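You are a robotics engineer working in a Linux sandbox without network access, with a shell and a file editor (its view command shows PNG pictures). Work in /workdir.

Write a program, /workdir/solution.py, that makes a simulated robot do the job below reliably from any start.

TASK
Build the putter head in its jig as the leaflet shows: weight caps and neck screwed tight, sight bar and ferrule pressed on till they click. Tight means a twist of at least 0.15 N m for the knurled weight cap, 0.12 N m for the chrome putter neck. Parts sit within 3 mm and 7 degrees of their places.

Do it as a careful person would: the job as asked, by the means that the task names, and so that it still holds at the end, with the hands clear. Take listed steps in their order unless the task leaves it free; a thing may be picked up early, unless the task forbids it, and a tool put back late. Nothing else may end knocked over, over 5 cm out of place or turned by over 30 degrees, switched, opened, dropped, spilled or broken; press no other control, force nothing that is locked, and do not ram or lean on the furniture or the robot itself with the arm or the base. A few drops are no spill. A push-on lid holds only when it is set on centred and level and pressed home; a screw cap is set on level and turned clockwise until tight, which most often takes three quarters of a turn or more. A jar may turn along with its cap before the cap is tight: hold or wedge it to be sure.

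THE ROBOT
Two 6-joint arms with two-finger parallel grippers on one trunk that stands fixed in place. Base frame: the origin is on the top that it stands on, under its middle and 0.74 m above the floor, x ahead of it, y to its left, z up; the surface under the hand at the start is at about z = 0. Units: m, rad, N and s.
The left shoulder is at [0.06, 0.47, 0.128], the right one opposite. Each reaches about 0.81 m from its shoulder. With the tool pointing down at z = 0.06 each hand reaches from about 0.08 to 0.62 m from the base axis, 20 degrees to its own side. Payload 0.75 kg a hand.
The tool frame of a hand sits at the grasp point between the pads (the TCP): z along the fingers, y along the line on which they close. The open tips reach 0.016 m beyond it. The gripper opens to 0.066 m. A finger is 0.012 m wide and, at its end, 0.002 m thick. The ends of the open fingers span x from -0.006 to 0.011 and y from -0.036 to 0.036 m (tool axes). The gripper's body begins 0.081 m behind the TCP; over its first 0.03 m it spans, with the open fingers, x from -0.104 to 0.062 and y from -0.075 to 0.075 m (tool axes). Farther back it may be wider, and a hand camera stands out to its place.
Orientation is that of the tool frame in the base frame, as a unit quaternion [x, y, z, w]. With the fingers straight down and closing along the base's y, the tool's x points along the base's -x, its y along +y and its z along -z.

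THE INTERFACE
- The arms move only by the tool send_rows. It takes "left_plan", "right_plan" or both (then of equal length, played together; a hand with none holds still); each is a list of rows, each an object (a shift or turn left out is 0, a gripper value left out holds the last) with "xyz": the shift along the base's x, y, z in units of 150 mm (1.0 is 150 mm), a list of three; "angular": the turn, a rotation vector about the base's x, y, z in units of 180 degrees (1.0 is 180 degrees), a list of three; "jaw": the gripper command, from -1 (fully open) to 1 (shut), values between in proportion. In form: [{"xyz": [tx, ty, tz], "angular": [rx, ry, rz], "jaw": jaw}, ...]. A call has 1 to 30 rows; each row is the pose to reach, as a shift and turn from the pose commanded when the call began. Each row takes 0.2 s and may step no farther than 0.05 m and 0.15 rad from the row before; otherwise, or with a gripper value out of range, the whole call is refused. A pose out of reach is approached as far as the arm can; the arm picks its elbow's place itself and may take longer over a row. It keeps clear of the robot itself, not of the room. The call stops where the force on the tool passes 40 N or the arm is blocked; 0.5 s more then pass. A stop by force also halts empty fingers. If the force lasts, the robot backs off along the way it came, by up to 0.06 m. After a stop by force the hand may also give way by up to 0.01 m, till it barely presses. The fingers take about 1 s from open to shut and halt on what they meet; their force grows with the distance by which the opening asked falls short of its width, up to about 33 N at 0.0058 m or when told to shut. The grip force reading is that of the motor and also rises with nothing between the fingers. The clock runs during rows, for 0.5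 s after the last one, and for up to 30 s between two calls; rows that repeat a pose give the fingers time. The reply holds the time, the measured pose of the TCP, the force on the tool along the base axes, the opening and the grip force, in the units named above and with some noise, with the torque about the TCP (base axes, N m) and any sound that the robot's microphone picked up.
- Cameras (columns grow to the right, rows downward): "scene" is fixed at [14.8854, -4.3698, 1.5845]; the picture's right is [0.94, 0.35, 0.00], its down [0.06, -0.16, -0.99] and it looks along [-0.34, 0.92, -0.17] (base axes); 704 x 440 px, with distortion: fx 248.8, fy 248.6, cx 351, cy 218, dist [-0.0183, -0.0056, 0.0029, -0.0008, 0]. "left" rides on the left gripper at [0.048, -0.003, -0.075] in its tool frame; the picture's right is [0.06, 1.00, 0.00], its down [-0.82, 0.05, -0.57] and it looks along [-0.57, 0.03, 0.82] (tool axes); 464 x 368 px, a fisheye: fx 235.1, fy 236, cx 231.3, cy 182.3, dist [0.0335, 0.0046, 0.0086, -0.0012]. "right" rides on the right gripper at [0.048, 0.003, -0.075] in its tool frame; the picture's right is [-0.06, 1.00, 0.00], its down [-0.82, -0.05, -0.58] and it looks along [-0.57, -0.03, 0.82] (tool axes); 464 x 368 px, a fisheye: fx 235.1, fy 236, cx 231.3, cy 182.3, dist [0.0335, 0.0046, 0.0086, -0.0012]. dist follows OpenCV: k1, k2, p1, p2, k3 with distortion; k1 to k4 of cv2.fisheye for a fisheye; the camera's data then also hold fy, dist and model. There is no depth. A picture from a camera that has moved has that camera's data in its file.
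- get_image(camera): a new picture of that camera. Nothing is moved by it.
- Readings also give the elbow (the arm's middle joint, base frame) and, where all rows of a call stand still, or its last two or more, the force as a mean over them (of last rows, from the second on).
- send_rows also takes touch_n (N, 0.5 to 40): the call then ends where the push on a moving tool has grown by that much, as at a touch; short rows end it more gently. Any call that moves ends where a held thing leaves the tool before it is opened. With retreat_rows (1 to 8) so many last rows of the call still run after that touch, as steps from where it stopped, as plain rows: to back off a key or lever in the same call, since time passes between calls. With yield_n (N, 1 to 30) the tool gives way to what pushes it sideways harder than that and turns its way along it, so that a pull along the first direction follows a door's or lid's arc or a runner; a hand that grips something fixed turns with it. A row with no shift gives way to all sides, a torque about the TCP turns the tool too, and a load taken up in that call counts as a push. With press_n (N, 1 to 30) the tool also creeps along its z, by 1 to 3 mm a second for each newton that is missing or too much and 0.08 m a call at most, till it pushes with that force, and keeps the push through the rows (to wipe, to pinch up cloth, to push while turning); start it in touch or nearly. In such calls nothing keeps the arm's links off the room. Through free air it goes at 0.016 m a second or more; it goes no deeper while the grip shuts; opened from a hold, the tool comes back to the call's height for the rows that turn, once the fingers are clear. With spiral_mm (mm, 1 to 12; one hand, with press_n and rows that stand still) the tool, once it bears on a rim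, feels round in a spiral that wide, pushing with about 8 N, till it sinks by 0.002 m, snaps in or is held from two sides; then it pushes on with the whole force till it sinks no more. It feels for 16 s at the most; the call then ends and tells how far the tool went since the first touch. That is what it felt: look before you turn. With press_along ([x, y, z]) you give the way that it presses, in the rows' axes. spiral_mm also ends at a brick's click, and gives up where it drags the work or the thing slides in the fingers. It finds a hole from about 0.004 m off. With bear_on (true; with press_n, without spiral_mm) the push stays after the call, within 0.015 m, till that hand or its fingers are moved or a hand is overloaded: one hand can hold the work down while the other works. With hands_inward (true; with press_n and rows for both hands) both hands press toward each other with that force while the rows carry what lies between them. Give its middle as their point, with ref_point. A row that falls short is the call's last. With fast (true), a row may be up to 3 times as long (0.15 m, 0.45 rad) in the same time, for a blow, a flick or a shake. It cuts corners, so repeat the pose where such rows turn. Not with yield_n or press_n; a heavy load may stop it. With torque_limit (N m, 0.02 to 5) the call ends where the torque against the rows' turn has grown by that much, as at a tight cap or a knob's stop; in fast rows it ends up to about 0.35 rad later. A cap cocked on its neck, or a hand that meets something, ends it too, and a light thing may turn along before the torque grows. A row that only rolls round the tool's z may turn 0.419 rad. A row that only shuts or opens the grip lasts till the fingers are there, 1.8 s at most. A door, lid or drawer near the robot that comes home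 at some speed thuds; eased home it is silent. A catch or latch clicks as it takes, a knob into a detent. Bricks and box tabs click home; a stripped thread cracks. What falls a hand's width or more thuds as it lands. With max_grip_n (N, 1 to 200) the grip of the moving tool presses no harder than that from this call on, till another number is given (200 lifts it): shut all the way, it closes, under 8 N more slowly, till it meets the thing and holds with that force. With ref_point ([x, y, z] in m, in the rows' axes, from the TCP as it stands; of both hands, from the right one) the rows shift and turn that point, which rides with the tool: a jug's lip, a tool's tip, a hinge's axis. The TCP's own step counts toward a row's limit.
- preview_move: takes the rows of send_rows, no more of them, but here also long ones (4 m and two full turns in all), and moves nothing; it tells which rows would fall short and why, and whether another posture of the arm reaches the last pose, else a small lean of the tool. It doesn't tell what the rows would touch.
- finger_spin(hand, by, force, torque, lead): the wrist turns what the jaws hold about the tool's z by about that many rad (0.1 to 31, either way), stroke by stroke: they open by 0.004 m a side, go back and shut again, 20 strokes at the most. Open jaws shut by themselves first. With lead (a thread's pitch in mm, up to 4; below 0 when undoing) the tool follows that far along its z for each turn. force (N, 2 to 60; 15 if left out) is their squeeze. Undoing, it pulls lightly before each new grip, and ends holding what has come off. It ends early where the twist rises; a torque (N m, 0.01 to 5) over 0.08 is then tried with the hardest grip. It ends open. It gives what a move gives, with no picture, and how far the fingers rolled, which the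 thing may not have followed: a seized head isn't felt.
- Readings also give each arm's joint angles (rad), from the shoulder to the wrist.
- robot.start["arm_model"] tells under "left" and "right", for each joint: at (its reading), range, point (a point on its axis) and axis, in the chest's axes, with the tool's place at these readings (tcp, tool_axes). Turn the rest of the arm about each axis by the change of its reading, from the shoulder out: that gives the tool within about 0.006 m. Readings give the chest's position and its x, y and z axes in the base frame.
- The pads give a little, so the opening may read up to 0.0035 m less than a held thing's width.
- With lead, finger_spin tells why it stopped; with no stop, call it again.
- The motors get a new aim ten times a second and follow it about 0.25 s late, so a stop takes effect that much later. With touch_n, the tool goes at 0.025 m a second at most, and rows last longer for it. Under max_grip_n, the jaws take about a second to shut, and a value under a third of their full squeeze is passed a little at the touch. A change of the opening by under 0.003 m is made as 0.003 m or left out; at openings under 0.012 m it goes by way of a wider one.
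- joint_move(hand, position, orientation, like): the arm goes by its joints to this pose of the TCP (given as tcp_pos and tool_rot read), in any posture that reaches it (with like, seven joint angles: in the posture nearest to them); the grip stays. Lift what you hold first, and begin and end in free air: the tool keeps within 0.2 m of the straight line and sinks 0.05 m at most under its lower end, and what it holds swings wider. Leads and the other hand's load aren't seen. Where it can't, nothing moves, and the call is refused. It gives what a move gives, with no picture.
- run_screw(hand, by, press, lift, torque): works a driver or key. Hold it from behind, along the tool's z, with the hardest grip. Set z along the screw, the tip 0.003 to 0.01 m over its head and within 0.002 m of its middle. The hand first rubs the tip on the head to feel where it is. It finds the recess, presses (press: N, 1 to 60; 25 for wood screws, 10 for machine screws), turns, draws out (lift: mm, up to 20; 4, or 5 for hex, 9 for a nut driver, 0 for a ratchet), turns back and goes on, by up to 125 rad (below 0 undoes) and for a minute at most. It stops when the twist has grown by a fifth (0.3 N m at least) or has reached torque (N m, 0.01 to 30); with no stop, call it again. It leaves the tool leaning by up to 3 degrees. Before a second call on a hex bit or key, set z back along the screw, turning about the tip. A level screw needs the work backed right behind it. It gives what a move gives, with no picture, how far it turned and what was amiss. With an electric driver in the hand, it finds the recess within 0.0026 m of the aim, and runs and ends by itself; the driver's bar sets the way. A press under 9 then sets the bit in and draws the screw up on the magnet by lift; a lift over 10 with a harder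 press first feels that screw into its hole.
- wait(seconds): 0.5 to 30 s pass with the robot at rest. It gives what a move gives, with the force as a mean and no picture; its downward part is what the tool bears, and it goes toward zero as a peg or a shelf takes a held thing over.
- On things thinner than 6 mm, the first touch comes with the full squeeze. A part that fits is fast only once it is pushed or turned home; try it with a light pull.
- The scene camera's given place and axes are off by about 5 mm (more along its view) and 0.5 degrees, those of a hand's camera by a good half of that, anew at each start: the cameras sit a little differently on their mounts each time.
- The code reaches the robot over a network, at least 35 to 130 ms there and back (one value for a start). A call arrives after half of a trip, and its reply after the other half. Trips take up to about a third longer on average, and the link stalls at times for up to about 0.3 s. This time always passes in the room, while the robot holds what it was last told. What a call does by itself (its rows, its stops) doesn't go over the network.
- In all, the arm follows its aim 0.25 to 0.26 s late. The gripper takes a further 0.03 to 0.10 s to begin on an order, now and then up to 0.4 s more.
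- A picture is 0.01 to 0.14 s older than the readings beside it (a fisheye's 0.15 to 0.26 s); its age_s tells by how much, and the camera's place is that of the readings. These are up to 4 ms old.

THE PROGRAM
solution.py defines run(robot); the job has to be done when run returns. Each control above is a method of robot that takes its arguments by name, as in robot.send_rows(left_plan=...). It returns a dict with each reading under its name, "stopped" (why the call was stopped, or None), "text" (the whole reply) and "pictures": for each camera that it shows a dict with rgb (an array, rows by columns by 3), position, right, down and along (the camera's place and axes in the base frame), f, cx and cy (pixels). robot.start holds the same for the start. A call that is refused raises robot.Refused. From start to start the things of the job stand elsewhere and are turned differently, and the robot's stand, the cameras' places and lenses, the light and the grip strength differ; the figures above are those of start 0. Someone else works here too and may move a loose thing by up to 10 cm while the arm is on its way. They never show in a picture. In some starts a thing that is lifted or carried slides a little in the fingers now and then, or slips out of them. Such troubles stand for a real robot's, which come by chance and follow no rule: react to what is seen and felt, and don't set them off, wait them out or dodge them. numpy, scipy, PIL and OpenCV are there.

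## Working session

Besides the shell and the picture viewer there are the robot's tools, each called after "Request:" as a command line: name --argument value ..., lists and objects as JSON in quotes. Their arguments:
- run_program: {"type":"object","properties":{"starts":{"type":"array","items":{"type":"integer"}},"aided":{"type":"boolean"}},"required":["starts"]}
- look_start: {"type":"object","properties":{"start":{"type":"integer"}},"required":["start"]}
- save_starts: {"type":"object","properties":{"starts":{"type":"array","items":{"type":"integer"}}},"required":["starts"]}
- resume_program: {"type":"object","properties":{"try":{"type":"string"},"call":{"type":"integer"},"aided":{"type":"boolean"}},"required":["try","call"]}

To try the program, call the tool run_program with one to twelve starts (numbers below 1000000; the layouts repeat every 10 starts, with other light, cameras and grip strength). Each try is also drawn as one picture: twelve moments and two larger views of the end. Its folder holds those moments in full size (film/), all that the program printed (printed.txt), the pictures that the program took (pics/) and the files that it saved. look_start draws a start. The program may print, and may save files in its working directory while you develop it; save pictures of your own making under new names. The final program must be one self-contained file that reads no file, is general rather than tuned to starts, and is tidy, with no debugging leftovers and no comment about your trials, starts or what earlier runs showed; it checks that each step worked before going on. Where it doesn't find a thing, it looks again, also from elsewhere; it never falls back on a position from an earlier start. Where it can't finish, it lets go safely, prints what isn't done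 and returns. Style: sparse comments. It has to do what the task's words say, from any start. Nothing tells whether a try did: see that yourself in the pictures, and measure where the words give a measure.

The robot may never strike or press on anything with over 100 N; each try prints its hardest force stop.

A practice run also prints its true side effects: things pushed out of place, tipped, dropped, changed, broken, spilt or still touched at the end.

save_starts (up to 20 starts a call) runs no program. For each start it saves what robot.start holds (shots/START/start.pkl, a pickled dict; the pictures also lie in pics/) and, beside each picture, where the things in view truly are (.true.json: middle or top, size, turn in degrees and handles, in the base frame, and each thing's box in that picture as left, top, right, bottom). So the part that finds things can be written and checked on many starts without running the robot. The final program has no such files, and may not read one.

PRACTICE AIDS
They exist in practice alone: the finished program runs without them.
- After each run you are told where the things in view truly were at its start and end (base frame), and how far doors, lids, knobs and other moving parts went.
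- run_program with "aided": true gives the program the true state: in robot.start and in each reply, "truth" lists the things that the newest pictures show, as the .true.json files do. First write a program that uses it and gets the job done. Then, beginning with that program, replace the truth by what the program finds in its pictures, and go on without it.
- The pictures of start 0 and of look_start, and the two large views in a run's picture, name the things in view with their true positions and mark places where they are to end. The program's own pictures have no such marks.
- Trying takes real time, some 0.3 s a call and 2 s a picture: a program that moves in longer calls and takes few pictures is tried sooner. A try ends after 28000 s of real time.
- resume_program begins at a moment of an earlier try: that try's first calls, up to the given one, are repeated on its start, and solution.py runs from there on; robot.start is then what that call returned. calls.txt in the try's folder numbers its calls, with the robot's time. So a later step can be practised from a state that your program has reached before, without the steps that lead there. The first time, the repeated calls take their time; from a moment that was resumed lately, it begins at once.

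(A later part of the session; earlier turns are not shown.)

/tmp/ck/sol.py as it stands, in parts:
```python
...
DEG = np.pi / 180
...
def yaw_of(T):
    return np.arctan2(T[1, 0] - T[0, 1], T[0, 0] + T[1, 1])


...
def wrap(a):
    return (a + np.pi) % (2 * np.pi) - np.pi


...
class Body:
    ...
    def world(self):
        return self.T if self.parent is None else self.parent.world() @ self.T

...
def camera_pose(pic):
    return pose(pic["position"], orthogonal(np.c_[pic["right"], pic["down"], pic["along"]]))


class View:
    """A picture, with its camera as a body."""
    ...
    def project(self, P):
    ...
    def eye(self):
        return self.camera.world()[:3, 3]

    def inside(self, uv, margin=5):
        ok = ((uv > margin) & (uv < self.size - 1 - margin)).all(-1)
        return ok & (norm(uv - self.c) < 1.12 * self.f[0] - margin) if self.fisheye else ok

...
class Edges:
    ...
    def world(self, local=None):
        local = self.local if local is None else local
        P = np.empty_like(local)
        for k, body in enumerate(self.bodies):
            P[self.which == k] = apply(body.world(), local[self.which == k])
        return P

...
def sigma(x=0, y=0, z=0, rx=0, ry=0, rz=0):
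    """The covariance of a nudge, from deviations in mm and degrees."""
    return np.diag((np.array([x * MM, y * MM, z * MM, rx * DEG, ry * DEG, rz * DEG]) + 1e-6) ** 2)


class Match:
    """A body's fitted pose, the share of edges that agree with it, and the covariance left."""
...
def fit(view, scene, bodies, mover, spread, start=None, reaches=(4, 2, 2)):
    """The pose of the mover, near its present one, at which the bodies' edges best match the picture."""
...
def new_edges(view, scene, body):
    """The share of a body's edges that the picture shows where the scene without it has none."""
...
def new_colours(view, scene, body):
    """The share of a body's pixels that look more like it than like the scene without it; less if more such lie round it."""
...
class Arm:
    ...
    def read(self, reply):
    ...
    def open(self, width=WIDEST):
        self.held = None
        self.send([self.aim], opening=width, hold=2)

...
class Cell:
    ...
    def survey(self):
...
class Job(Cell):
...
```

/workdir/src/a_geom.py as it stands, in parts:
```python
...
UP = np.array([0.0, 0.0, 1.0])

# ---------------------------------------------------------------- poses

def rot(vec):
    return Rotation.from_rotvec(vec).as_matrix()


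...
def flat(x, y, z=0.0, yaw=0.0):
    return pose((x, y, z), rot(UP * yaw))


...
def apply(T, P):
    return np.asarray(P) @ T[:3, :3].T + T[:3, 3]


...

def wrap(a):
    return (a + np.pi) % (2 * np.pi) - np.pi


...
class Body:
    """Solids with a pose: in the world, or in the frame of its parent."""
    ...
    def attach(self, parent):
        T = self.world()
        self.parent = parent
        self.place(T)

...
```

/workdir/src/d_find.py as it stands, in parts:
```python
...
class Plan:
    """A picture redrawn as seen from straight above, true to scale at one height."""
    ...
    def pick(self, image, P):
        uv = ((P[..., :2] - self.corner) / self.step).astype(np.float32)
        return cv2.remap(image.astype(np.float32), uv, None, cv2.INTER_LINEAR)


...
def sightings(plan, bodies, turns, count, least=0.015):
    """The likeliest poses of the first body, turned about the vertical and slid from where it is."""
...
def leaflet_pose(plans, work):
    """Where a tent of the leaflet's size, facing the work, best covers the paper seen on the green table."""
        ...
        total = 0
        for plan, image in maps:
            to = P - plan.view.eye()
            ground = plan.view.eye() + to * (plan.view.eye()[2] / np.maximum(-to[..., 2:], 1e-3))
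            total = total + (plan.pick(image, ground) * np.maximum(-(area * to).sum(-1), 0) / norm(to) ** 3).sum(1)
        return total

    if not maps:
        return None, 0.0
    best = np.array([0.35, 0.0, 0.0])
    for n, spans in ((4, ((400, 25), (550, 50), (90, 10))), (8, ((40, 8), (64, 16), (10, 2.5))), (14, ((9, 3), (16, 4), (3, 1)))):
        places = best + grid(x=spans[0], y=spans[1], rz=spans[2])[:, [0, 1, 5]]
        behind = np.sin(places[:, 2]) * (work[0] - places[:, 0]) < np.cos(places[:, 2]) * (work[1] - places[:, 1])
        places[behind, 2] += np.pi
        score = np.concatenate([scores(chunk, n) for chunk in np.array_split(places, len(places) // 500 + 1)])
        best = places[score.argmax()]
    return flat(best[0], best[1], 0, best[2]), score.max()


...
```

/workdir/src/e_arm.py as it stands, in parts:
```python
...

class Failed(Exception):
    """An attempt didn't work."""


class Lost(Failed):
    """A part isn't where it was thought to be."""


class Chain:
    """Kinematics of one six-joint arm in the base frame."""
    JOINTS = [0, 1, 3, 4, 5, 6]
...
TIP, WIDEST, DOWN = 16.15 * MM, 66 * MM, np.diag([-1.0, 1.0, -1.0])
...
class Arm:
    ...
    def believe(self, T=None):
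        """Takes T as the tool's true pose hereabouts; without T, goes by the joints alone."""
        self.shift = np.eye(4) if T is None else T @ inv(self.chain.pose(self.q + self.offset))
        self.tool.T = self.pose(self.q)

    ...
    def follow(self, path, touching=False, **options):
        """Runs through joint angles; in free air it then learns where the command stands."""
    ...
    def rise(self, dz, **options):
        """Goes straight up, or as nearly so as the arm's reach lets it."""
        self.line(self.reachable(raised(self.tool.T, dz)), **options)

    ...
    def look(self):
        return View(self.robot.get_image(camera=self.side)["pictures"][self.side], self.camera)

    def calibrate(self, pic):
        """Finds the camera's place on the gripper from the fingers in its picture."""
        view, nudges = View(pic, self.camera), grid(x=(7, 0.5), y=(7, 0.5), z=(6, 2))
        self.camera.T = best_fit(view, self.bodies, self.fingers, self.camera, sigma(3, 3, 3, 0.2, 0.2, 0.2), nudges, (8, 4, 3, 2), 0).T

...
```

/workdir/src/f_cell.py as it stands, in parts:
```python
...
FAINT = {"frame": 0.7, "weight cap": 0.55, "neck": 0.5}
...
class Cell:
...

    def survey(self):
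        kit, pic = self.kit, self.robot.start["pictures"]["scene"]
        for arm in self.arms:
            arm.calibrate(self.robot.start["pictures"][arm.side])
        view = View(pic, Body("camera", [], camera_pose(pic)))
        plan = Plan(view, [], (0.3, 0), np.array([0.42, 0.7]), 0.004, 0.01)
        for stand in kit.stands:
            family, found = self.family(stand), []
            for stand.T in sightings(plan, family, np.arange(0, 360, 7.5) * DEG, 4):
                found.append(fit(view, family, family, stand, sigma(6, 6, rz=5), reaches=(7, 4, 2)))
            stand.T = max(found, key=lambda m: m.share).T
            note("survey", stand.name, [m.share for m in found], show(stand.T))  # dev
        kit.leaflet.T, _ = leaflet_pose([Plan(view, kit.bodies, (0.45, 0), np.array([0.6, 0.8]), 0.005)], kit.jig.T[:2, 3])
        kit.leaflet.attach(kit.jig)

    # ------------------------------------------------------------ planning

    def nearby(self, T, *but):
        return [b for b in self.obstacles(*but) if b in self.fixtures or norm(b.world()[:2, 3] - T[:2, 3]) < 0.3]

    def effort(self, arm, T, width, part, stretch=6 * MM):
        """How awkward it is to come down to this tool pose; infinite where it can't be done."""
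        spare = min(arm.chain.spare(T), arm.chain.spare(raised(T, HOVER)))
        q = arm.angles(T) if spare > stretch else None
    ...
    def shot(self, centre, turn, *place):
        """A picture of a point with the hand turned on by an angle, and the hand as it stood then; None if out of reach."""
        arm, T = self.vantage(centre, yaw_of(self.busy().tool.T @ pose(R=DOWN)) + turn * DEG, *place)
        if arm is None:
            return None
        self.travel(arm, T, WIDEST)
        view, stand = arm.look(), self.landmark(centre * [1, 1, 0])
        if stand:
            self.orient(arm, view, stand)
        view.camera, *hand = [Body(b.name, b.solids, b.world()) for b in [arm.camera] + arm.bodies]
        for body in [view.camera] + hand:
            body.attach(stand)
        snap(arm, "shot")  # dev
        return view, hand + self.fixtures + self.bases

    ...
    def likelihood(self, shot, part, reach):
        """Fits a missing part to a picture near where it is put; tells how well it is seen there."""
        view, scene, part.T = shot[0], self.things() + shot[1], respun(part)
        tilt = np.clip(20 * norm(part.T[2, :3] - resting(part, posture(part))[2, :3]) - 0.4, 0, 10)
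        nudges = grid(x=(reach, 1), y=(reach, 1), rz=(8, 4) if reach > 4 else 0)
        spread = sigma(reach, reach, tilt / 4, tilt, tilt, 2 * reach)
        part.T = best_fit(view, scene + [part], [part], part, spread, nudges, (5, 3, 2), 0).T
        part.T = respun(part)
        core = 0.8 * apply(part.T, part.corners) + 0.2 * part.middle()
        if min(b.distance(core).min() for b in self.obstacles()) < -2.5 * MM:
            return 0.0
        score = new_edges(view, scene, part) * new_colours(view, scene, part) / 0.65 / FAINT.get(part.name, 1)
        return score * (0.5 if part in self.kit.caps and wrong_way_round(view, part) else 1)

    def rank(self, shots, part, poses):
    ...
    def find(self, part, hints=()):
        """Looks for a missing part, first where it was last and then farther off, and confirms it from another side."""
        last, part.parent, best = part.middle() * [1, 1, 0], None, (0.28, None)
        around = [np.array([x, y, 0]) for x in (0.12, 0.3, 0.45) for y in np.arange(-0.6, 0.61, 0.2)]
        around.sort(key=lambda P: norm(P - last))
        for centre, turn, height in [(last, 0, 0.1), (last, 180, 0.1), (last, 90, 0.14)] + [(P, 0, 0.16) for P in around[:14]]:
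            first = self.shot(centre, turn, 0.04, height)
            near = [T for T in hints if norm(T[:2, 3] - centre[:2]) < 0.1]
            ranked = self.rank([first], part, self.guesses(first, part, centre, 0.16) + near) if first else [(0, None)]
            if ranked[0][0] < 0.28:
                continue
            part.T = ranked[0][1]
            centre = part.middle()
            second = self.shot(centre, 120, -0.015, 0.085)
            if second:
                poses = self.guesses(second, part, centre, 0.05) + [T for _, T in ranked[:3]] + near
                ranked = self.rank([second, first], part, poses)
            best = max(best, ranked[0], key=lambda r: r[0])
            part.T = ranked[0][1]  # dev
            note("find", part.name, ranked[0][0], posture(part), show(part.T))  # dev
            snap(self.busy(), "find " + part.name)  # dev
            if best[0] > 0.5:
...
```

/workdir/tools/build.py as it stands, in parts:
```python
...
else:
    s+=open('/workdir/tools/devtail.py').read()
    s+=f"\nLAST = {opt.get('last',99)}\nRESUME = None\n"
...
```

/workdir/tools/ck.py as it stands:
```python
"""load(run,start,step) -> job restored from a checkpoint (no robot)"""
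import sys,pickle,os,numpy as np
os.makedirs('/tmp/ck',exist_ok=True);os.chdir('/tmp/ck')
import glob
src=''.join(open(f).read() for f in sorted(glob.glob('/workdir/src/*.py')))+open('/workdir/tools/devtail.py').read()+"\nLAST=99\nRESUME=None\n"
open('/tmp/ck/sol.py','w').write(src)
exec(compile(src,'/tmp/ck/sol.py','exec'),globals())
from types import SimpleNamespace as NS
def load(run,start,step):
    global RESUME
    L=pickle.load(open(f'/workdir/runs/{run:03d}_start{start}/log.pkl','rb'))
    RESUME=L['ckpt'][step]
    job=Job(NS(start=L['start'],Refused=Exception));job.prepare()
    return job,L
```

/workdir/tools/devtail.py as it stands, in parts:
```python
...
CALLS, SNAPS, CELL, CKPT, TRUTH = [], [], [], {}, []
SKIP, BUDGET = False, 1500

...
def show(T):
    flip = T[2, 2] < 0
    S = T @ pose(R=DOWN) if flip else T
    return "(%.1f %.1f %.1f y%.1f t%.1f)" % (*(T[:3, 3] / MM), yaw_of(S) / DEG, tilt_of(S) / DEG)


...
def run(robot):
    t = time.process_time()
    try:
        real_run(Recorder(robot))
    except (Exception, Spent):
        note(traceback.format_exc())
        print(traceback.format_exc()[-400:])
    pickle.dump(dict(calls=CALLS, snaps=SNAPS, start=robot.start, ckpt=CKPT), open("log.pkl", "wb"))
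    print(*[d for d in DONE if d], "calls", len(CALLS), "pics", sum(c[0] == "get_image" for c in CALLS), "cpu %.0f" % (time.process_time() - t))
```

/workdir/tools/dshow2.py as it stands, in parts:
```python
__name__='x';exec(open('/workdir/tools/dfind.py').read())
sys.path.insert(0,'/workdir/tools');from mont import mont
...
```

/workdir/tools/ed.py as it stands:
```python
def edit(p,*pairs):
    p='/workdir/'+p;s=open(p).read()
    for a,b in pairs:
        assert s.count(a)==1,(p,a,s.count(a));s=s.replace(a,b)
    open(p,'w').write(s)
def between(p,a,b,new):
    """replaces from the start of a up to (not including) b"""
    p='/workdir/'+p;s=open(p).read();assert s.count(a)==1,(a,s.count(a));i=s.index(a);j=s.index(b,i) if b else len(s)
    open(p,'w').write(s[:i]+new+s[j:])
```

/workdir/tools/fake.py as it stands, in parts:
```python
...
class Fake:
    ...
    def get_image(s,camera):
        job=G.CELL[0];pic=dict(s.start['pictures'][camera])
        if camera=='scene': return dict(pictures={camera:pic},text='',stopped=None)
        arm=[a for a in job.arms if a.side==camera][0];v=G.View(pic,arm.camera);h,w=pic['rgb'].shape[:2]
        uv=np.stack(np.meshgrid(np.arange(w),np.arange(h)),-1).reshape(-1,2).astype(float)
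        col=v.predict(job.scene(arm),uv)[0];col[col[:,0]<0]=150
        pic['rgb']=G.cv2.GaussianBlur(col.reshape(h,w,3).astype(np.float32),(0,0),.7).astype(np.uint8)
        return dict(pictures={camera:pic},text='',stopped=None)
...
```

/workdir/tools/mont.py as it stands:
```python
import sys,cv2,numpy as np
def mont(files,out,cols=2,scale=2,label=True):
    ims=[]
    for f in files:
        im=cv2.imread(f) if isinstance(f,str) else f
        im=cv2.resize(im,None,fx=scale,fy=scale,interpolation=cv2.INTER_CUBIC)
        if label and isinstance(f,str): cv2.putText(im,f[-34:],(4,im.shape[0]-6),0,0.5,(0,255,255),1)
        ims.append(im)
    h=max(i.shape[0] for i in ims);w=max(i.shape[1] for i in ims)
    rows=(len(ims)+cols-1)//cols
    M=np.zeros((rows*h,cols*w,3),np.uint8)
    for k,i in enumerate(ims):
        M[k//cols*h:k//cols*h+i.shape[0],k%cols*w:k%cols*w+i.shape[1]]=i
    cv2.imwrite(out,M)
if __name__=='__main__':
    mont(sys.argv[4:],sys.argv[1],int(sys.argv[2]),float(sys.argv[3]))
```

View /workdir/view/a.png

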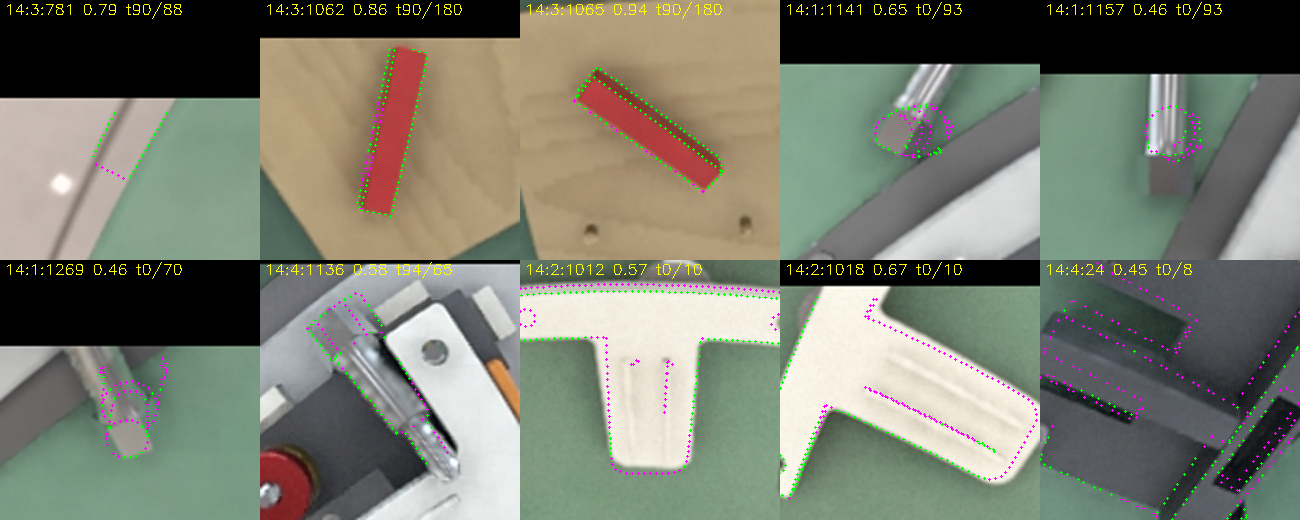

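```bash
cd /workdir && cat > /tmp/e2.py <<'E'
import sys;sys.path.insert(0,'/workdir/tools')
from ed import *
edit('src/f_cell.py',
 ('[(last, 0, 0.1), (last, 180, 0.1), (last, 90, 0.14)]','[(last, 0, 0.12), (last, 180, 0.12), (last, 90, 0.15)]'),
 ('first = self.shot(centre, turn, 0.04, height)','first = self.shot(centre, turn, 0.015, height)'),
 ('second = self.shot(centre, 120, -0.015, 0.085)','second = self.shot(centre, 120, -0.005, 0.09)'),
 ('''        score = new_edges(view, scene, part) * new_colours(view, scene, part) / 0.65 / FAINT.get(part.name, 1)
''','''        score = new_edges(view, scene, part) * new_colours(view, scene, part) / 0.65 / FAINT.get(part.name, 1)
        score *= 0.4 + 0.6 * view.inside(view.project(core)).mean()
'''))
E
python3 /tmp/e2.py; grep -n "#12[56][0-9] " runs/014_start1/notes.txt | cut -c1-220 | head -30
```

```text
1647:#1252  steer 4 4 [1.36 1.42 0.  ] 5.19 [ 0.77 -0.68  0.16]
1648:#1253 PROBE neck [0.00 0.00 0.00 | 0.00 0.00 0.00] -> [-0.61 0.16 8.05 | -0.01 0.09 -0.04] [-11.  -15.6  32.3]
1649:#1254  WIGGLE (1, 3) [-0.35 0.35 7.79 | -0.18 0.54 -0.20] [-8.1 -9.3 31.6]
1650:#1255  WIGGLE (3, 4.5) [0.11 1.04 6.80 | -0.30 0.60 -0.16] [ -9.  -10.2  34.2]
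1651:#1261  steer 4 4 [1.36 1.1  0.  ] 3.80 [ 0.8  -0.62  0.16]
1652:#1262 REPLY send_rows stopped in row 3 (right hand): the force on the tool passed its limit at 41 N (the readings are from after the stop); the commanded pose is now the measured one | stopped in row 3 (right hand):
1653:#1262 TROUBLE neck Failed('the right arm was stopped')
1654:#1263 route right 0.01 4.00 20.50 1 1
1655:#1267 route right 0 35.59 55.59 1 1
1656:#1269 orient right jig 0.78 [-0.11 -0.58 -0.89 | -0.15 0.03 0.14] global [-0.11 -0.58 -0.89 | -0.15 0.03 0.14]
1657:#1269   truth shot (281.2 22.5 22.3 y150.7 t0.9) true [257. -43.  18.] yaw -26.0 tilt 70, est-true [24.  65.1 35.1]
1658:#1269   rank neck (0, 0) (260.6 -36.5 2.5 y-1.5 t0.0) [260.57 -36.47  33.25] [0.12] 0
1659:#1269   rank neck (0, 0) (260.6 -36.5 2.5 y-1.5 t0.0) [260.57 -36.47  33.25] [0.12] 0
1660:#1269   rank neck (0, 0) (255.2 -35.0 0.0 y-3.1 t0.0) [255.19 -34.95  30.75] [0.16] 0
1661:#1269   rank neck (0, 0) (257.7 -47.8 7.8 y-1.1 t35.8) [258.02 -29.86  32.77] [0.12] 0
1662:#1269   rank neck (0, 0) (260.0 -25.4 -0.0 y1.3 t0.0) [259.95 -25.37  30.75] [0.11] 0
1663:#1269   rank neck (0, 0) (259.8 -36.5 2.4 y1.7 t14.4) [259.53 -28.91  32.18] [0.13] 0
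1664:#1269   rank neck (0, 93.6) (260.7 -32.2 8.7 y73.5 t86.4) [269.41  -2.72   6.81] [0.08] 0
1665:#1269   rank neck (0, 93.6) (265.8 -35.6 10.8 y90.1 t82.8) [267.17  -5.1    6.93] [0.07] 0
1666:#1269   rank neck (0, 93.6) (257.7 -29.0 8.7 y-19.6 t86.4) [286.56 -39.25   6.81] [0.1] 0
1667:#1269   rank neck (0, 93.6) (253.8 -25.9 8.4 y-31.8 t89.9) [281.8  -38.64   8.45] [0.11] 0
1668:#1269   rank neck (0, 93.6) (275.8 -34.6 8.7 y121.3 t86.4) [259.82  -8.36   6.81] [0.07] 0
1669:#1269   rank neck (0, 93.6) (270.6 -36.8 10.6 y123.4 t83.8) [252.39 -12.18   7.28] [0.06] 0
1670:#1269 route right 0 8.75 28.75 1 1
```

Request:
save_starts --starts '[100,110,120,130,140,150,101,102,103,104,105,106,107,108,109,111,112,113,114,115]'

```text
shots/100: start.pkl, pics/000_scene.true.json, pics/000_right.true.json, pics/000_left.true.json
shots/110: start.pkl, pics/000_scene.true.json, pics/000_right.true.json, pics/000_left.true.json
shots/120: start.pkl, pics/000_scene.true.json, pics/000_right.true.json, pics/000_left.true.json
shots/130: start.pkl, pics/000_scene.true.json, pics/000_right.true.json, pics/000_left.true.json
shots/140: start.pkl, pics/000_scene.true.json, pics/000_right.true.json, pics/000_left.true.json
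shots/150: start.pkl, pics/000_scene.true.json, pics/000_right.true.json, pics/000_left.true.json
shots/101: start.pkl, pics/000_scene.true.json, pics/000_right.true.json, pics/000_left.true.json
shots/102: start.pkl, pics/000_scene.true.json, pics/000_right.true.json, pics/000_left.true.json
shots/103: start.pkl, pics/000_scene.true.json, pics/000_right.true.json, pics/000_left.true.json
shots/104: start.pkl, pics/000_scene.true.json, pics/000_right.true.json, pics/000_left.true.json
shots/105: start.pkl, pics/000_scene.true.json, pics/000_right.true.json, pics/000_left.true.json
shots/106: start.pkl, pics/000_scene.true.json, pics/000_right.true.json, pics/000_left.true.json
shots/107: start.pkl, pics/000_scene.true.json, pics/000_right.true.json, pics/000_left.true.json
shots/108: start.pkl, pics/000_scene.true.json, pics/000_right.true.json, pics/000_left.true.json
shots/109: start.pkl, pics/000_scene.true.json, pics/000_right.true.json, pics/000_left.true.json
shots/111: start.pkl, pics/000_scene.true.json, pics/000_right.true.json, pics/000_left.true.json
shots/112: start.pkl, pics/000_scene.true.json, pics/000_right.true.json, pics/000_left.true.json
shots/113: start.pkl, pics/000_scene.true.json, pics/000_right.true.json, pics/000_left.true.json
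shots/114: start.pkl, pics/000_scene.true.json, pics/000_right.true.json, pics/000_left.true.json
shots/115: start.pkl, pics/000_scene.true.json, pics/000_right.true.json, pics/000_left.true.json
```

```bash
cd /workdir && python3 - <<'E'
import pickle,glob,numpy as np
np.set_printoptions(precision=2,suppress=True)
for d in sorted(glob.glob('shots/*'),key=lambda s:int(s.split('/')[1])):
    s=pickle.load(open(d+'/start.pkl','rb'));p=s['pictures']['scene']
    print(d[6:],np.array(p['position']),np.array(p['along']),round(p['f']),p['rgb'].shape[:2],np.array(s['right_tcp_pos']),np.array(s['left_tcp_pos']))
E
cat tools/tfind.py
```

```text
0 [14.89 -4.37  1.58] [-0.34  0.92 -0.17] 249 (440, 704) [ 0.33 -0.13  0.24] [0.32 0.14 0.26]
1 [-0.1  -0.02  0.65] [ 0.44 -0.16 -0.88] 307 (440, 704) [ 0.3  -0.41  0.28] [0.4  0.47 0.27]
2 [-0.09 -0.02  0.65] [ 0.53 -0.13 -0.84] 347 (440, 704) [ 0.27 -0.32  0.31] [0.39 0.47 0.2 ]
3 [-0.09 -0.01  0.65] [ 0.5  -0.04 -0.87] 306 (440, 704) [ 0.32 -0.34  0.3 ] [0.4  0.47 0.29]
4 [-0.1  -0.02  0.64] [ 0.41 -0.12 -0.9 ] 330 (440, 704) [ 0.3  -0.38  0.29] [ 0.29 -0.    0.21]
5 [-0.1  -0.02  0.64] [ 0.4  -0.17 -0.9 ] 325 (440, 704) [ 0.31 -0.39  0.28] [0.4  0.47 0.27]
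6 [-0.11 -0.02  0.64] [ 0.34 -0.15 -0.93] 309 (440, 704) [ 0.25 -0.37  0.27] [0.4  0.47 0.26]
7 [-0.1  -0.01  0.64] [ 0.44 -0.08 -0.9 ] 351 (440, 704) [ 0.27 -0.38  0.31] [0.39 0.47 0.2 ]
8 [-0.1  -0.01  0.65] [ 0.46 -0.08 -0.88] 306 (440, 704) [ 0.29 -0.43  0.3 ] [0.39 0.47 0.2 ]
9 [-0.1  -0.02  0.64] [ 0.39 -0.13 -0.91] 379 (440, 704) [ 0.29 -0.41  0.33] [0.39 0.47 0.2 ]
10 [-0.08 -0.02  0.66] [ 0.6  -0.12 -0.79] 315 (440, 704) [ 0.33 -0.13  0.21] [0.37 0.2  0.21]
11 [-0.09 -0.03  0.66] [ 0.54 -0.24 -0.81] 357 (440, 704) [ 0.31 -0.48  0.32] [0.39 0.47 0.2 ]
12 [-0.09 -0.02  0.65] [ 0.5  -0.12 -0.86] 365 (440, 704) [ 0.33 -0.38  0.25] [0.4  0.47 0.24]
13 [-0.1  -0.01  0.65] [ 0.45 -0.05 -0.89] 305 (440, 704) [ 0.32 -0.36  0.32] [ 0.29 -0.01  0.21]
14 [-0.08 -0.    0.66] [ 0.61 -0.03 -0.8 ] 324 (440, 704) [ 0.29 -0.35  0.27] [0.4  0.47 0.27]
15 [-0.1  -0.01  0.64] [ 0.44 -0.09 -0.9 ] 367 (440, 704) [ 0.32 -0.49  0.26] [0.4  0.47 0.25]
16 [-0.1  -0.02  0.64] [ 0.41 -0.15 -0.9 ] 359 (440, 704) [ 0.32 -0.38  0.28] [0.4  0.47 0.28]
17 [-0.1  -0.    0.64] [ 0.36 -0.03 -0.93] 319 (440, 704) [ 0.32 -0.39  0.32] [0.39 0.47 0.2 ]
18 [-0.1  -0.02  0.65] [ 0.47 -0.15 -0.87] 319 (440, 704) [ 0.26 -0.33  0.34] [ 0.29 -0.01  0.21]
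19 [-0.11 -0.02  0.64] [ 0.33 -0.15 -0.93] 322 (440, 704) [ 0.33 -0.41  0.24] [0.39 0.47 0.24]
20 [-0.09 -0.04  0.66] [ 0.53 -0.29 -0.8 ] 340 (440, 704) [ 0.32 -0.15  0.25] [0.36 0.21 0.21]
21 [-0.1  -0.01  0.64] [ 0.42 -0.08 -0.9 ] 319 (440, 704) [ 0.31 -0.45  0.28] [0.4  0.47 0.27]
30 [-0.09 -0.03  0.65] [ 0.5  -0.25 -0.83] 336 (440, 704) [ 0.33 -0.12  0.24] [0.33 0.13 0.21]
31 [-0.1  -0.01  0.64] [ 0.38 -0.1  -0.92] 311 (440, 704) [ 0.34 -0.49  0.27] [0.4  0.47 0.26]
100 [-0.09 -0.03  0.66] [ 0.6  -0.24 -0.76] 325 (440, 704) [ 0.32 -0.16  0.21] [0.36 0.21 0.21]
101 [-0.11 -0.02  0.64] [ 0.35 -0.1  -0.93] 305 (440, 704) [ 0.34 -0.37  0.3 ] [0.4  0.47 0.29]
102 [-0.1  -0.01  0.64] [ 0.4  -0.04 -0.91] 374 (440, 704) [ 0.32 -0.38  0.27] [0.4  0.47 0.26]
103 [-0.09 -0.    0.65] [ 0.54 -0.02 -0.84] 372 (440, 704) [ 0.35 -0.38  0.25] [ 0.29 -0.01  0.21]
104 [-0.1  -0.02  0.64] [ 0.39 -0.11 -0.91] 374 (440, 704) [ 0.35 -0.41  0.24] [0.4  0.47 0.24]
105 [-0.1  -0.01  0.64] [ 0.38 -0.03 -0.93] 345 (440, 704) [ 0.27 -0.36  0.3 ] [ 0.29 -0.01  0.21]
106 [-0.11 -0.02  0.64] [ 0.36 -0.15 -0.92] 355 (440, 704) [ 0.33 -0.42  0.32] [ 0.29 -0.    0.21]
107 [-0.09 -0.01  0.65] [ 0.46 -0.09 -0.88] 307 (440, 704) [ 0.37 -0.42  0.29] [0.4  0.47 0.28]
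108 [-0.1  -0.02  0.65] [ 0.45 -0.18 -0.87] 293 (440, 704) [ 0.32 -0.35  0.3 ] [0.4  0.47 0.29]
109 [-0.1  -0.01  0.65] [ 0.46 -0.04 -0.89] 328 (440, 704) [ 0.36 -0.47  0.24] [0.39 0.47 0.23]
110 [-0.09 -0.03  0.65] [ 0.49 -0.22 -0.85] 339 (440, 704) [ 0.34 -0.1   0.21] [0.32 0.16 0.27]
111 [-0.1  -0.02  0.64] [ 0.36 -0.14 -0.92] 336 (440, 704) [ 0.34 -0.37  0.3 ] [ 0.29 -0.01  0.21]
112 [-0.09 -0.01  0.65] [ 0.5  -0.08 -0.86] 385 (440, 704) [ 0.39 -0.42  0.25] [0.4  0.47 0.24]
113 [-0.1  -0.01  0.64] [ 0.39 -0.09 -0.92] 308 (440, 704) [ 0.26 -0.33  0.34] [0.39 0.47 0.2 ]
114 [-0.09 -0.02  0.65] [ 0.51 -0.12 -0.85] 331 (440, 704) [ 0.3 -0.4  0.3] [ 0.29 -0.01  0.21]
115 [-0.1  -0.01  0.64] [ 0.4  -0.04 -0.92] 363 (440, 704) [ 0.33 -0.45  0.27] [ 0.29 -0.01  0.21]
120 [-0.09 -0.04  0.66] [ 0.6  -0.3  -0.75] 320 (440, 704) [ 0.32 -0.15  0.21] [0.32 0.15 0.26]
130 [-0.1  -0.03  0.65] [ 0.45 -0.22 -0.86] 359 (440, 704) [ 0.34 -0.1   0.21] [0.33 0.13 0.21]
140 [-0.08 -0.01  0.67] [ 0.72 -0.12 -0.68] 369 (440, 704) [ 0.27 -0.1   0.26] [0.37 0.19 0.21]
150 [-0.09 -0.03  0.65] [ 0.49 -0.21 -0.84] 293 (440, 704) [ 0.33 -0.13  0.21] [0.33 0.13 0.21]
import sys;sys.path.insert(0,'/workdir/tools')
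from dev import *
loadsrc(globals(),['a_geom.py','b_models.py','c_see.py','d_find.py','../tools/ba.py'])
np.set_printoptions(suppress=True,linewidth=170,precision=2)
NAMES={'frame':'black putter frame','peg board':'wooden peg board','plate rest':'wooden plate rest','leaflet':'leaflet'}
ims=[]
for s in [int(a) for a in sys.argv[1:]] or sorted(int(x) for x in os.listdir('/workdir/shots'))[1:]:
    d=pickle.load(open(f'/workdir/shots/{s}/start.pkl','rb'));pic=d['pictures']['scene']
    tr={t['name']:t for t in json.load(open(f'/workdir/shots/{s}/pics/000_scene.true.json'))['things']}
    v=View(pic,Body('cam',[],pose(pic['position'],np.c_[pic['right'],pic['down'],pic['along']])))
    kit=Kit();t0=time.time();out=[]
    plan=Plan(v,[],(0.3,0),np.array([0.42,0.7]),0.004,0.01)
    for b in kit.stands:
        fam=kit.family(b);res=[]
        for T in sightings(plan,fam,np.arange(0,360,7.5)*DEG,4):
            b.T=T;q=fit(v,fam,fam,{b:sigma(6,3,0.3,5)},(7,4,2));w=sum(x[1] for x in q.values())
            res.append((sum(x[0]*x[1] for x in q.values())/(w+10),b.T))
        k=int(np.argmax([r[0] for r in res]));b.T=res[k][1]
        t=tr.get(NAMES.get(b.name))
        e=np.r_[(b.T[:2,3]-t['centre'][:2])*1e3,wrap(yaw_of(b.T)-t['yaw']*DEG)/DEG].round() if t else np.r_[b.T[:2,3]*1e3,yaw_of(b.T)/DEG].round()
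        out.append(f"{b.name[-5:]} {e.astype(int)} {' '.join('%d'%(100*r[0]) for r in res)}")
    t1=time.time()
    T,sc=leaflet_pose([Plan(v,kit.bodies,(0.45,0),np.array([0.6,0.8]),0.005)],kit.jig.T[:2,3]);t=tr['leaflet']
    print(s,' | '.join(out),'| leaf',np.r_[(T[:2,3]-t['centre'][:2])*1e3,wrap((yaw_of(T)-t['yaw']*DEG))/DEG].round().astype(int),round(sc,2),round(t1-t0,1),round(time.time()-t1,1))
```

```bash
cd /workdir && cat > tools/tsurvey.py <<'E'
exec(open('/workdir/tools/ck.py').read())
import json
NAMES={'frame':'black putter frame','peg board':'wooden peg board','plate rest':'wooden plate rest','leaflet':'leaflet','jig':'jig'}
OUT=[]
def note(*a): OUT.append(a)
for s in [int(a) for a in sys.argv[1:]] or sorted(int(x) for x in os.listdir('/workdir/shots'))[1:]:
    d=pickle.load(open(f'/workdir/shots/{s}/start.pkl','rb'));OUT.clear()
    tr=json.load(open(f'/workdir/shots/{s}/pics/000_scene.true.json'))['things']
    job=Job(NS(start=d,Refused=Exception));job.survey();out=[]
    for b in job.kit.stands+[job.kit.leaflet]:
        t=[t for t in tr if NAMES[b.name] in t['name']];T=b.world()
        e=np.r_[(T[:2,3]-t[0]['centre'][:2])*1e3,wrap(yaw_of(T)-t[0]['yaw']*DEG)/DEG] if t else np.r_[T[:2,3]*1e3,yaw_of(T)/DEG]
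        sh=[sorted(o[2])[::-1][:2] for o in OUT if o[0]=='survey' and o[1]==b.name]
        out.append(f"{b.name[-5:]} {'%d %d %d'%tuple(e.round())} {'/'.join('%d'%(100*x) for x in sh[0]) if sh else ''}")
    print(s,' | '.join(out))
E
python3 tools/tsurvey.py
```

```text
1 jig 287 -123 -90 90/70 | frame 6 7 1 72/15 | board 8 5 0 88/54 |  rest 5 10 0 84/38 | aflet 10 7 -1 
2 jig 221 -130 -90 87/67 | frame -10 1 0 71/30 | board -8 -3 0 84/53 |  rest -11 1 0 86/32 | aflet -11 2 -1 
3 jig 277 -133 -90 87/68 | frame -3 -4 0 80/16 | board -4 -4 0 87/55 |  rest -3 -5 0 85/47 | aflet -5 -3 -1 
4 jig 283 -121 -90 82/65 | frame 4 11 0 72/13 | board 3 6 0 83/53 |  rest 1 12 0 74/33 | aflet 7 10 0 
5 jig 288 -134 -90 83/66 | frame 6 -3 -1 66/13 | board 7 -7 0 81/50 |  rest 8 -2 0 85/32 | aflet 11 -9 0 
6 jig 280 -131 -90 74/60 | frame 2 -2 0 61/17 | board -1 2 0 80/52 |  rest 1 -5 0 85/42 | aflet -1 1 -2 
7 jig 288 -123 -90 90/70 | frame 7 8 1 74/16 | board 8 6 0 88/55 |  rest 5 9 0 85/37 | aflet 9 10 -3 
8 jig 284 -127 -90 88/69 | frame 5 3 -1 80/18 | board 2 2 0 86/55 |  rest 5 4 0 81/48 | aflet 2 3 -1 
9 jig 280 -122 -89 82/65 | frame -2 6 0 67/15 | board 2 10 0 85/54 |  rest -4 7 1 84/37 | aflet -3 10 1 
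10 jig 385 -118 90 87/74 | frame 14 2 0 84/23 | board 15 2 0 85/55 |  rest 14 2 0 87/41 | aflet 15 -10 0 
11 jig 287 -125 -90 84/66 | frame 6 5 1 67/17 | board 8 3 0 86/52 |  rest 5 7 0 71/39 | aflet 11 5 -1 
12 jig 240 -130 -90 84/69 | frame 11 1 0 66/16 | board 8 -2 -1 82/52 |  rest 11 2 -1 73/29 | aflet 6 -2 -2 
13 jig 274 -129 -91 70/55 | frame -4 -1 -1 75/15 | board -12 5 -1 63/44 |  rest -1 -2 -1 83/44 | aflet -10 1 -1 
14 jig 289 -130 -90 82/62 | frame 9 -1 0 72/16 | board 7 2 0 81/53 |  rest 9 -3 0 80/43 | aflet 12 -2 -1 
15 jig 279 -129 -90 83/63 | frame -2 3 -1 66/15 | board -3 -3 0 79/50 |  rest 1 3 0 86/33 | aflet -2 -5 -1 
16 jig 274 -128 -90 78/60 | frame -5 1 0 67/18 | board -7 4 0 77/50 |  rest -6 0 0 83/43 | aflet -9 5 2 
17 jig 293 -123 -89 79/62 | frame 11 10 1 72/17 | board 16 3 0 69/45 |  rest 7 12 1 76/35 | aflet 19 10 -2 
18 jig 289 -128 -90 73/60 | frame 9 5 0 67/14 | board 9 -4 0 63/42 |  rest 6 7 1 73/37 | aflet 18 -5 -2 
19 jig 284 -122 -90 83/65 | frame 1 10 0 64/13 | board 2 5 0 84/51 |  rest 5 12 0 85/36 | aflet 2 8 0 
20 jig 361 -125 90 66/56 | frame -13 0 -1 78/18 | board -11 -7 -1 64/43 |  rest -12 4 0 75/33 | aflet -5 -18 -1 
21 jig 288 -124 -91 79/63 | frame 10 7 0 72/16 | board 6 1 -1 76/47 |  rest 11 11 0 79/34 | aflet 13 1 -2 
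30 jig 377 -130 90 86/69 | frame 5 -10 -1 84/23 | board 7 -11 -1 84/53 |  rest 5 -11 0 82/32 | aflet 6 -22 0 
31 jig 282 -128 -90 87/68 | frame 2 1 0 73/15 | board 0 4 -1 85/53 |  rest 3 2 0 85/36 | aflet 0 1 -2 
100 jig 374 -115 90 83/65 | frame 3 5 0 80/25 | board 3 5 0 88/58 |  rest 4 6 1 85/33 | aflet 6 -10 0 
101 jig 287 -127 -90 85/67 | frame 7 2 0 76/16 | board 7 4 0 85/52 |  rest 7 2 0 85/45 | aflet 5 5 0 
102 jig 229 -134 -90 84/63 | frame -2 -3 0 72/27 | board 0 -9 0 73/46 |  rest -4 -2 0 88/32 | aflet -2 -6 -1 
103 jig 280 -125 -90 74/55 | frame -1 4 0 73/17 | board -1 8 0 71/46 |  rest 0 1 0 84/44 | aflet 0 7 1 
104 jig 276 -133 -90 81/63 | frame -5 -1 0 68/16 | board -3 -6 1 77/49 |  rest -9 0 0 78/43 | aflet -1 -2 0 
105 jig 279 -128 -90 86/67 | frame 0 1 0 69/9 | board -1 4 0 84/52 |  rest -2 2 1 90/46 | aflet 6 3 0 
106 jig 285 -131 -90 86/69 | frame 5 0 0 67/13 | board 5 -4 0 82/52 |  rest 5 1 0 84/33 | aflet 4 -3 1 
107 jig 286 -125 -90 85/67 | frame 6 7 0 76/16 | board 6 1 0 81/51 |  rest 5 11 0 83/37 | aflet 7 6 -1 
108 jig 279 -127 -90 89/71 | frame 0 5 -1 83/15 | board -4 2 0 86/54 |  rest 0 6 0 84/42 | aflet 2 3 -1 
109 jig 276 -133 -90 89/69 | frame -4 -2 -1 72/15 | board -5 -3 -1 88/57 |  rest -3 -3 0 84/37 | aflet -2 -4 -1 
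110 jig 383 -126 90 87/71 | frame 11 -6 -1 85/17 | board 13 -6 -1 85/55 |  rest 11 -7 0 83/33 | aflet 9 -18 0 
111 jig 281 -128 -90 86/68 | frame 0 1 0 71/18 | board 1 4 0 85/52 |  rest -1 2 0 86/46 | aflet -2 5 -1 
112 jig 233 -135 -90 83/65 | frame 4 -6 0 69/14 | board 3 -5 0 86/55 |  rest 3 -8 -1 83/41 | aflet -2 -6 -1 
113 jig 280 -127 -90 86/68 | frame -1 2 1 80/13 | board 1 3 1 88/55 |  rest -2 0 0 86/44 | aflet -3 5 -1 
114 jig 277 -125 -90 63/53 | frame -4 4 0 68/19 | board -3 9 0 61/44 |  rest -3 1 0 77/44 | aflet -9 6 1 
115 jig 287 -139 -90 83/63 | frame 7 -11 0 61/26 | board 9 -8 1 87/55 |  rest 3 -12 1 84/41 | aflet 6 -9 0 
120 jig 383 -111 90 77/61 | frame 12 7 0 77/22 | board 12 11 0 78/50 |  rest 12 6 1 80/35 | aflet 12 -6 0 
130 jig 371 -123 90 75/61 | frame -2 -7 -1 81/22 | board 2 -1 -1 80/52 |  rest -3 -9 0 79/39 | aflet -2 -14 -1 
140 jig 380 -124 90 82/68 | frame 7 -5 -1 79/21 | board 11 -2 -1 84/55 |  rest 316 -487 65 81/37 | aflet 13 -14 -1 
150 jig 366 -122 90 82/67 | frame -6 -1 0 83/23 | board -7 -3 0 79/52 |  rest -4 0 1 83/36 | aflet -2 -18 0 
```

```bash
cd /workdir && python3 - <<'E'
import sys;sys.path.insert(0,'tools')
import cv2
from mont import mont
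ims=[cv2.imread(f'shots/0/pics/000_{k}.png') for k in ('right','left')]+[cv2.resize(cv2.imread('shots/140/pics/000_scene.png'),(589,368))]
import numpy as np
cv2.imwrite('view/a.png',np.hstack(ims))
E
```

```text
(no output)
```

View /workdir/view/a.png

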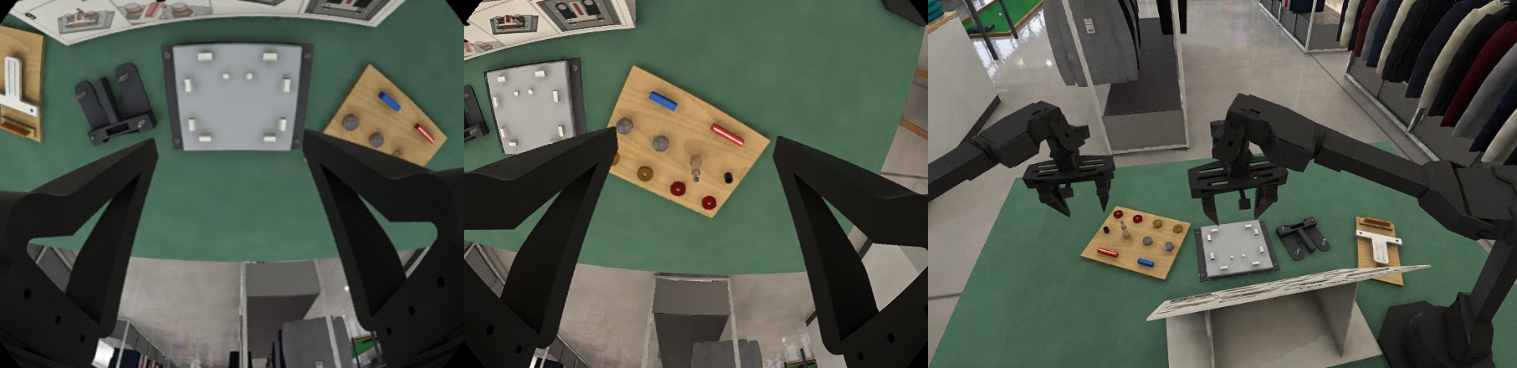

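```bash
cd /workdir && cat > /tmp/e3.py <<'E'
import sys;sys.path.insert(0,'/workdir/tools')
from ed import *
between('src/f_cell.py','    def survey(self):','    # ------------------------------------------------------------ planning','''    def overviews(self):
        """The scene camera's picture, then the hands' from high up and to all sides; each with what stands in its way."""
        pic = self.robot.get_image(camera="scene")["pictures"]["scene"]
        yield View(pic, Body("camera", [], camera_pose(pic))), []
        for arm in self.arms:
            arm.believe()
            arm.rise(0.33 - arm.tool.T[2, 3], opening=WIDEST)
            q, arm.parked = arm.q, False
            for roll in (2.4, 0.8, -0.8, -2.4):
                arm.follow([np.r_[q[:5], roll]], hold=2)
                yield arm.still(arm.look())
            arm.follow([q])

    def search(self, stands):
        """Finds stands anywhere on the table, each with all that is on it; returns the pictures that it took."""
        best, shots = {stand: Match(stand.T, 0.0, None) for stand in stands}, []
        for view, hand in self.overviews():
            shots.append((view, hand))
            plan = Plan(view, hand, (0.3, 0), np.array([0.42, 0.7]), 0.004, 0.01)
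            for stand in stands:
                family, spread = self.family(stand), sigma(6, 6, rz=5) + bool(hand) * sigma(8, 8, 8, 3, 3)
                for stand.T in sightings(plan, family, np.arange(0, 360, 7.5) * DEG, 4):
                    match = fit(view, family + hand, family, stand, spread, reaches=(7, 4, 2))
                    match.share *= plan.pick(plan.seen, apply(match.T, stand.corners)[None]).mean() ** 0.5
                    match.T = levelled(match.T, view.eye())
                    note("search", len(shots), stand.name, match.share, show(match.T))  # dev
                    best[stand] = max(best[stand], match, key=lambda m: m.share)
                stand.T = best[stand].T
            if min(match.share for match in best.values()) > 0.55 and not hand:
                break
        for stand, match in best.items():
            if match.share < 0.4:
                raise Failed(f"the {stand.name} is nowhere to be seen")
        return shots

    def survey(self):
        kit, plans = self.kit, []
        for arm in self.arms:
            arm.calibrate(self.robot.start["pictures"][arm.side])
        shots = self.search(kit.stands)
        pickle.dump([(v, h) for v, h in shots], open("shots.pkl", "wb")) if len(shots) > 1 and not note("many") else 0  # dev
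        for view, hand in shots:
            if hand:
                match = fit(view, kit.bodies + hand, kit.bodies, view.camera, sigma(6, 6, 6, 3, 3, 3), reaches=(10, 7, 4, 2))
                view.camera.T = match.T
                note("camera", match.share)  # dev
            if not hand or match.share > 0.4:
                plans.append(Plan(view, kit.bodies + hand, (0.45, 0), np.array([0.6, 0.8]), 0.005))
        kit.leaflet.T = leaflet_pose(plans, kit.jig.T[:2, 3])
        note("leaflet", show(kit.leaflet.T))  # dev
        kit.leaflet.attach(kit.jig)

''')
edit('src/f_cell.py',('''        view.camera, *hand = [Body(b.name, b.solids, b.world()) for b in [arm.camera] + arm.bodies]
''','''        view, hand = arm.still(view)
'''),
('''        pickle.dump([(v, h) for v, h in shots], open("shots.pkl", "wb")) if len(shots) > 1 and not note("many") else 0  # dev
''','''        SHOTS[:] = [(v.camera.T.copy(), [b.T for b in h]) for v, h in shots]  # dev
'''))
edit('src/e_arm.py',('''    def calibrate(self, pic):''','''    def still(self, view):
        """A view and the hand that it shows, both kept where they now are."""
        view.camera, *hand = [Body(b.name, b.solids, b.world()) for b in [self.camera] + self.bodies]
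        return view, hand

    def calibrate(self, pic):'''))
edit('src/a_geom.py',('''def wrap(a):''','''def levelled(T, pivot):
    """T turned about a point till it is level, and put on the table."""
    R = rot(np.cross(T[:3, 2], UP))
    return flat(*(pivot + R @ (T[:3, 3] - pivot))[:2], 0, yaw_of(R @ T[:3, :3]))


def wrap(a):'''))
edit('src/d_find.py',('''        return None, 0.0
''','''        raise Failed("the table isn't seen")
'''),('return flat(best[0], best[1], 0, best[2]), score.max()','return flat(best[0], best[1], 0, best[2])'))
edit('src/e_arm.py',('''class Failed(Exception):
    """An attempt didn't work."""


class Lost(Failed):
    """A part isn't where it was thought to be."""


''',''))
edit('src/a_geom.py',('''# ---------------------------------------------------------------- poses
''','''class Failed(Exception):
    """An attempt didn't work."""


class Lost(Failed):
    """A part isn't where it was thought to be."""


# ---------------------------------------------------------------- poses
'''))
edit('tools/devtail.py',('SKIP, BUDGET = False, 1500','SKIP, BUDGET, SHOTS = False, 1500, []'),('start=robot.start, ckpt=CKPT), open("log.pkl", "wb"))\n    print','start=robot.start, ckpt=CKPT, shots=SHOTS), open("log.pkl", "wb"))\n    print'))
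E
python3 /tmp/e3.py && python3 tools/build.py dev last=1 && python3 tools/fake.py 1 && head -30 /tmp/fake/notes.txt
```

```text
2187 lines
frame:24 calls 29 pics 9 cpu 10
#1 search 1 jig 0.90 (287.2 -123.0 0.0 y-89.7 t0.0)
#1 search 1 jig 0.70 (287.3 -123.0 0.0 y90.4 t0.0)
#1 search 1 jig 0.38 (292.8 -117.0 0.0 y0.4 t0.0)
#1 search 1 jig 0.38 (292.8 -117.0 0.0 y-179.6 t0.0)
#1 search 1 frame 0.73 (254.0 55.4 0.0 y-88.5 t0.0)
#1 search 1 frame 0.12 (0.2 8.7 0.0 y-15.5 t0.0)
#1 search 1 frame 0.16 (4.3 9.0 0.0 y89.6 t0.0)
#1 search 1 frame 0.14 (0.8 5.9 0.0 y150.4 t0.0)
#1 search 1 peg board 0.89 (321.1 -409.6 0.0 y-97.1 t0.0)
#1 search 1 peg board 0.54 (321.0 -409.6 0.0 y83.0 t0.0)
#1 search 1 peg board 0.28 (298.4 -378.9 0.0 y173.1 t0.0)
#1 search 1 peg board 0.15 (318.0 -409.9 0.0 y-136.1 t0.0)
#1 search 1 plate rest 0.85 (250.2 203.7 0.0 y-98.6 t0.0)
#1 search 1 plate rest 0.38 (270.1 200.7 0.0 y81.6 t0.0)
#1 search 1 plate rest 0.10 (261.3 205.2 0.0 y46.9 t0.0)
#1 search 1 plate rest 0.11 (258.8 217.4 0.0 y-132.1 t0.0)
#1 leaflet (594.0 -224.0 0.0 y-90.0 t0.0)
#1 route left 0 63.00 83.00 1 1
#2 REPLY send_rows None | 
#2 route right 0 41.55 61.55 1 1
#3 REPLY send_rows None | 
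#4 orient right jig 0.96 [-0.09 -0.02 0.01 | 0.00 -0.05 0.02] global [-0.09 -0.02 0.01 | 0.00 -0.05 0.02]
#4 === STEP 0 frame
#4 plan frame (0, 0) right lean 0 w 13.60 True (244.9 55.2 23.1 y1.5 t0.0) (283.0 -122.9 37.1 y0.4 t0.0)
#4 route right 0 4.00 17.90 1 1
#5 REPLY send_rows None | 
#6 orient right frame 0.95 [-0.06 0.07 -0.03 | -0.05 -0.08 -0.00] global [-0.06 0.07 -0.03 | -0.05 -0.08 -0.00]
#7 REPLY send_rows None | 
#8 orient right frame 0.95 [-0.02 -0.02 0.04 | 0.04 -0.04 0.01] global [-0.01 -0.02 0.03 | 0.01 -0.08 0.01]
#9 REPLY send_rows None | 
```

Request:
run_program --starts '[0]' --aided true

```text
start 0: the program ran to its end; ended at 250 s after 131 calls; force stops 0; side effects: none; picture: runs/016_start0/film.png
truly, at the start (base frame, m): black putter frame middle [0.368, -0.303, 0.018], turned 102.0 degrees; orange face insert middle [0.379, -0.513, 0.02], turned 65.0 degrees; blue damper block middle [0.355, 0.103, 0.015], turned 65.0 degrees; brass weight ring middle [0.448, 0.02, 0.012], turned 65.0 degrees; red weight ring middle [0.5, 0.128, 0.012], turned 65.0 degrees; brass weight ring middle [0.474, 0.074, 0.012], turned 65.0 degrees; red weight ring middle [0.526, 0.182, 0.012], turned 65.0 degrees; white crown plate middle [0.301, -0.478, 0.02], turned 65.0 degrees; knurled weight cap middle [0.394, 0.045, 0.014], turned 65.0 degrees; knurled weight cap middle [0.42, 0.1, 0.014], turned 65.0 degrees; red sight bar middle [0.4, 0.198, 0.013], turned 155.0 degrees; chrome putter neck middle [0.446, 0.154, 0.039], turned 65.0 degrees; black ferrule middle [0.471, 0.208, 0.016], turned 65.0 degrees; leaflet middle [0.166, -0.152, 0.133], turned 92.0 degrees; wooden peg board middle [0.435, 0.126, 0.008], turned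 65.0 degrees; wooden plate rest middle [0.31, -0.482, 0.008], turned 65.0 degrees
truly, at the end (base frame, m): black putter frame middle [0.364, -0.121, 0.032], turned 90.0 degrees; orange face insert middle [0.379, -0.513, 0.02], turned 65.0 degrees; blue damper block middle [0.355, 0.103, 0.015], turned 65.0 degrees; brass weight ring middle [0.448, 0.02, 0.012], turned 65.0 degrees; red weight ring middle [0.5, 0.128, 0.012], turned 65.0 degrees; brass weight ring middle [0.474, 0.074, 0.012], turned 65.0 degrees; red weight ring middle [0.526, 0.182, 0.012], turned 65.0 degrees; white crown plate middle [0.301, -0.478, 0.02], turned 65.0 degrees; knurled weight cap middle [0.394, 0.045, 0.014], turned 65.0 degrees; knurled weight cap middle [0.42, 0.1, 0.014], turned 65.0 degrees; red sight bar middle [0.4, 0.198, 0.013], turned 155.0 degrees; chrome putter neck middle [0.446, 0.154, 0.039], turned 65.0 degrees; black ferrule middle [0.471, 0.208, 0.016], turned 65.0 degrees; wooden plate rest middle [0.31, -0.482, 0.008], turned 65.0 degrees
frame:104 calls 131 pics 20 cpu 35
```

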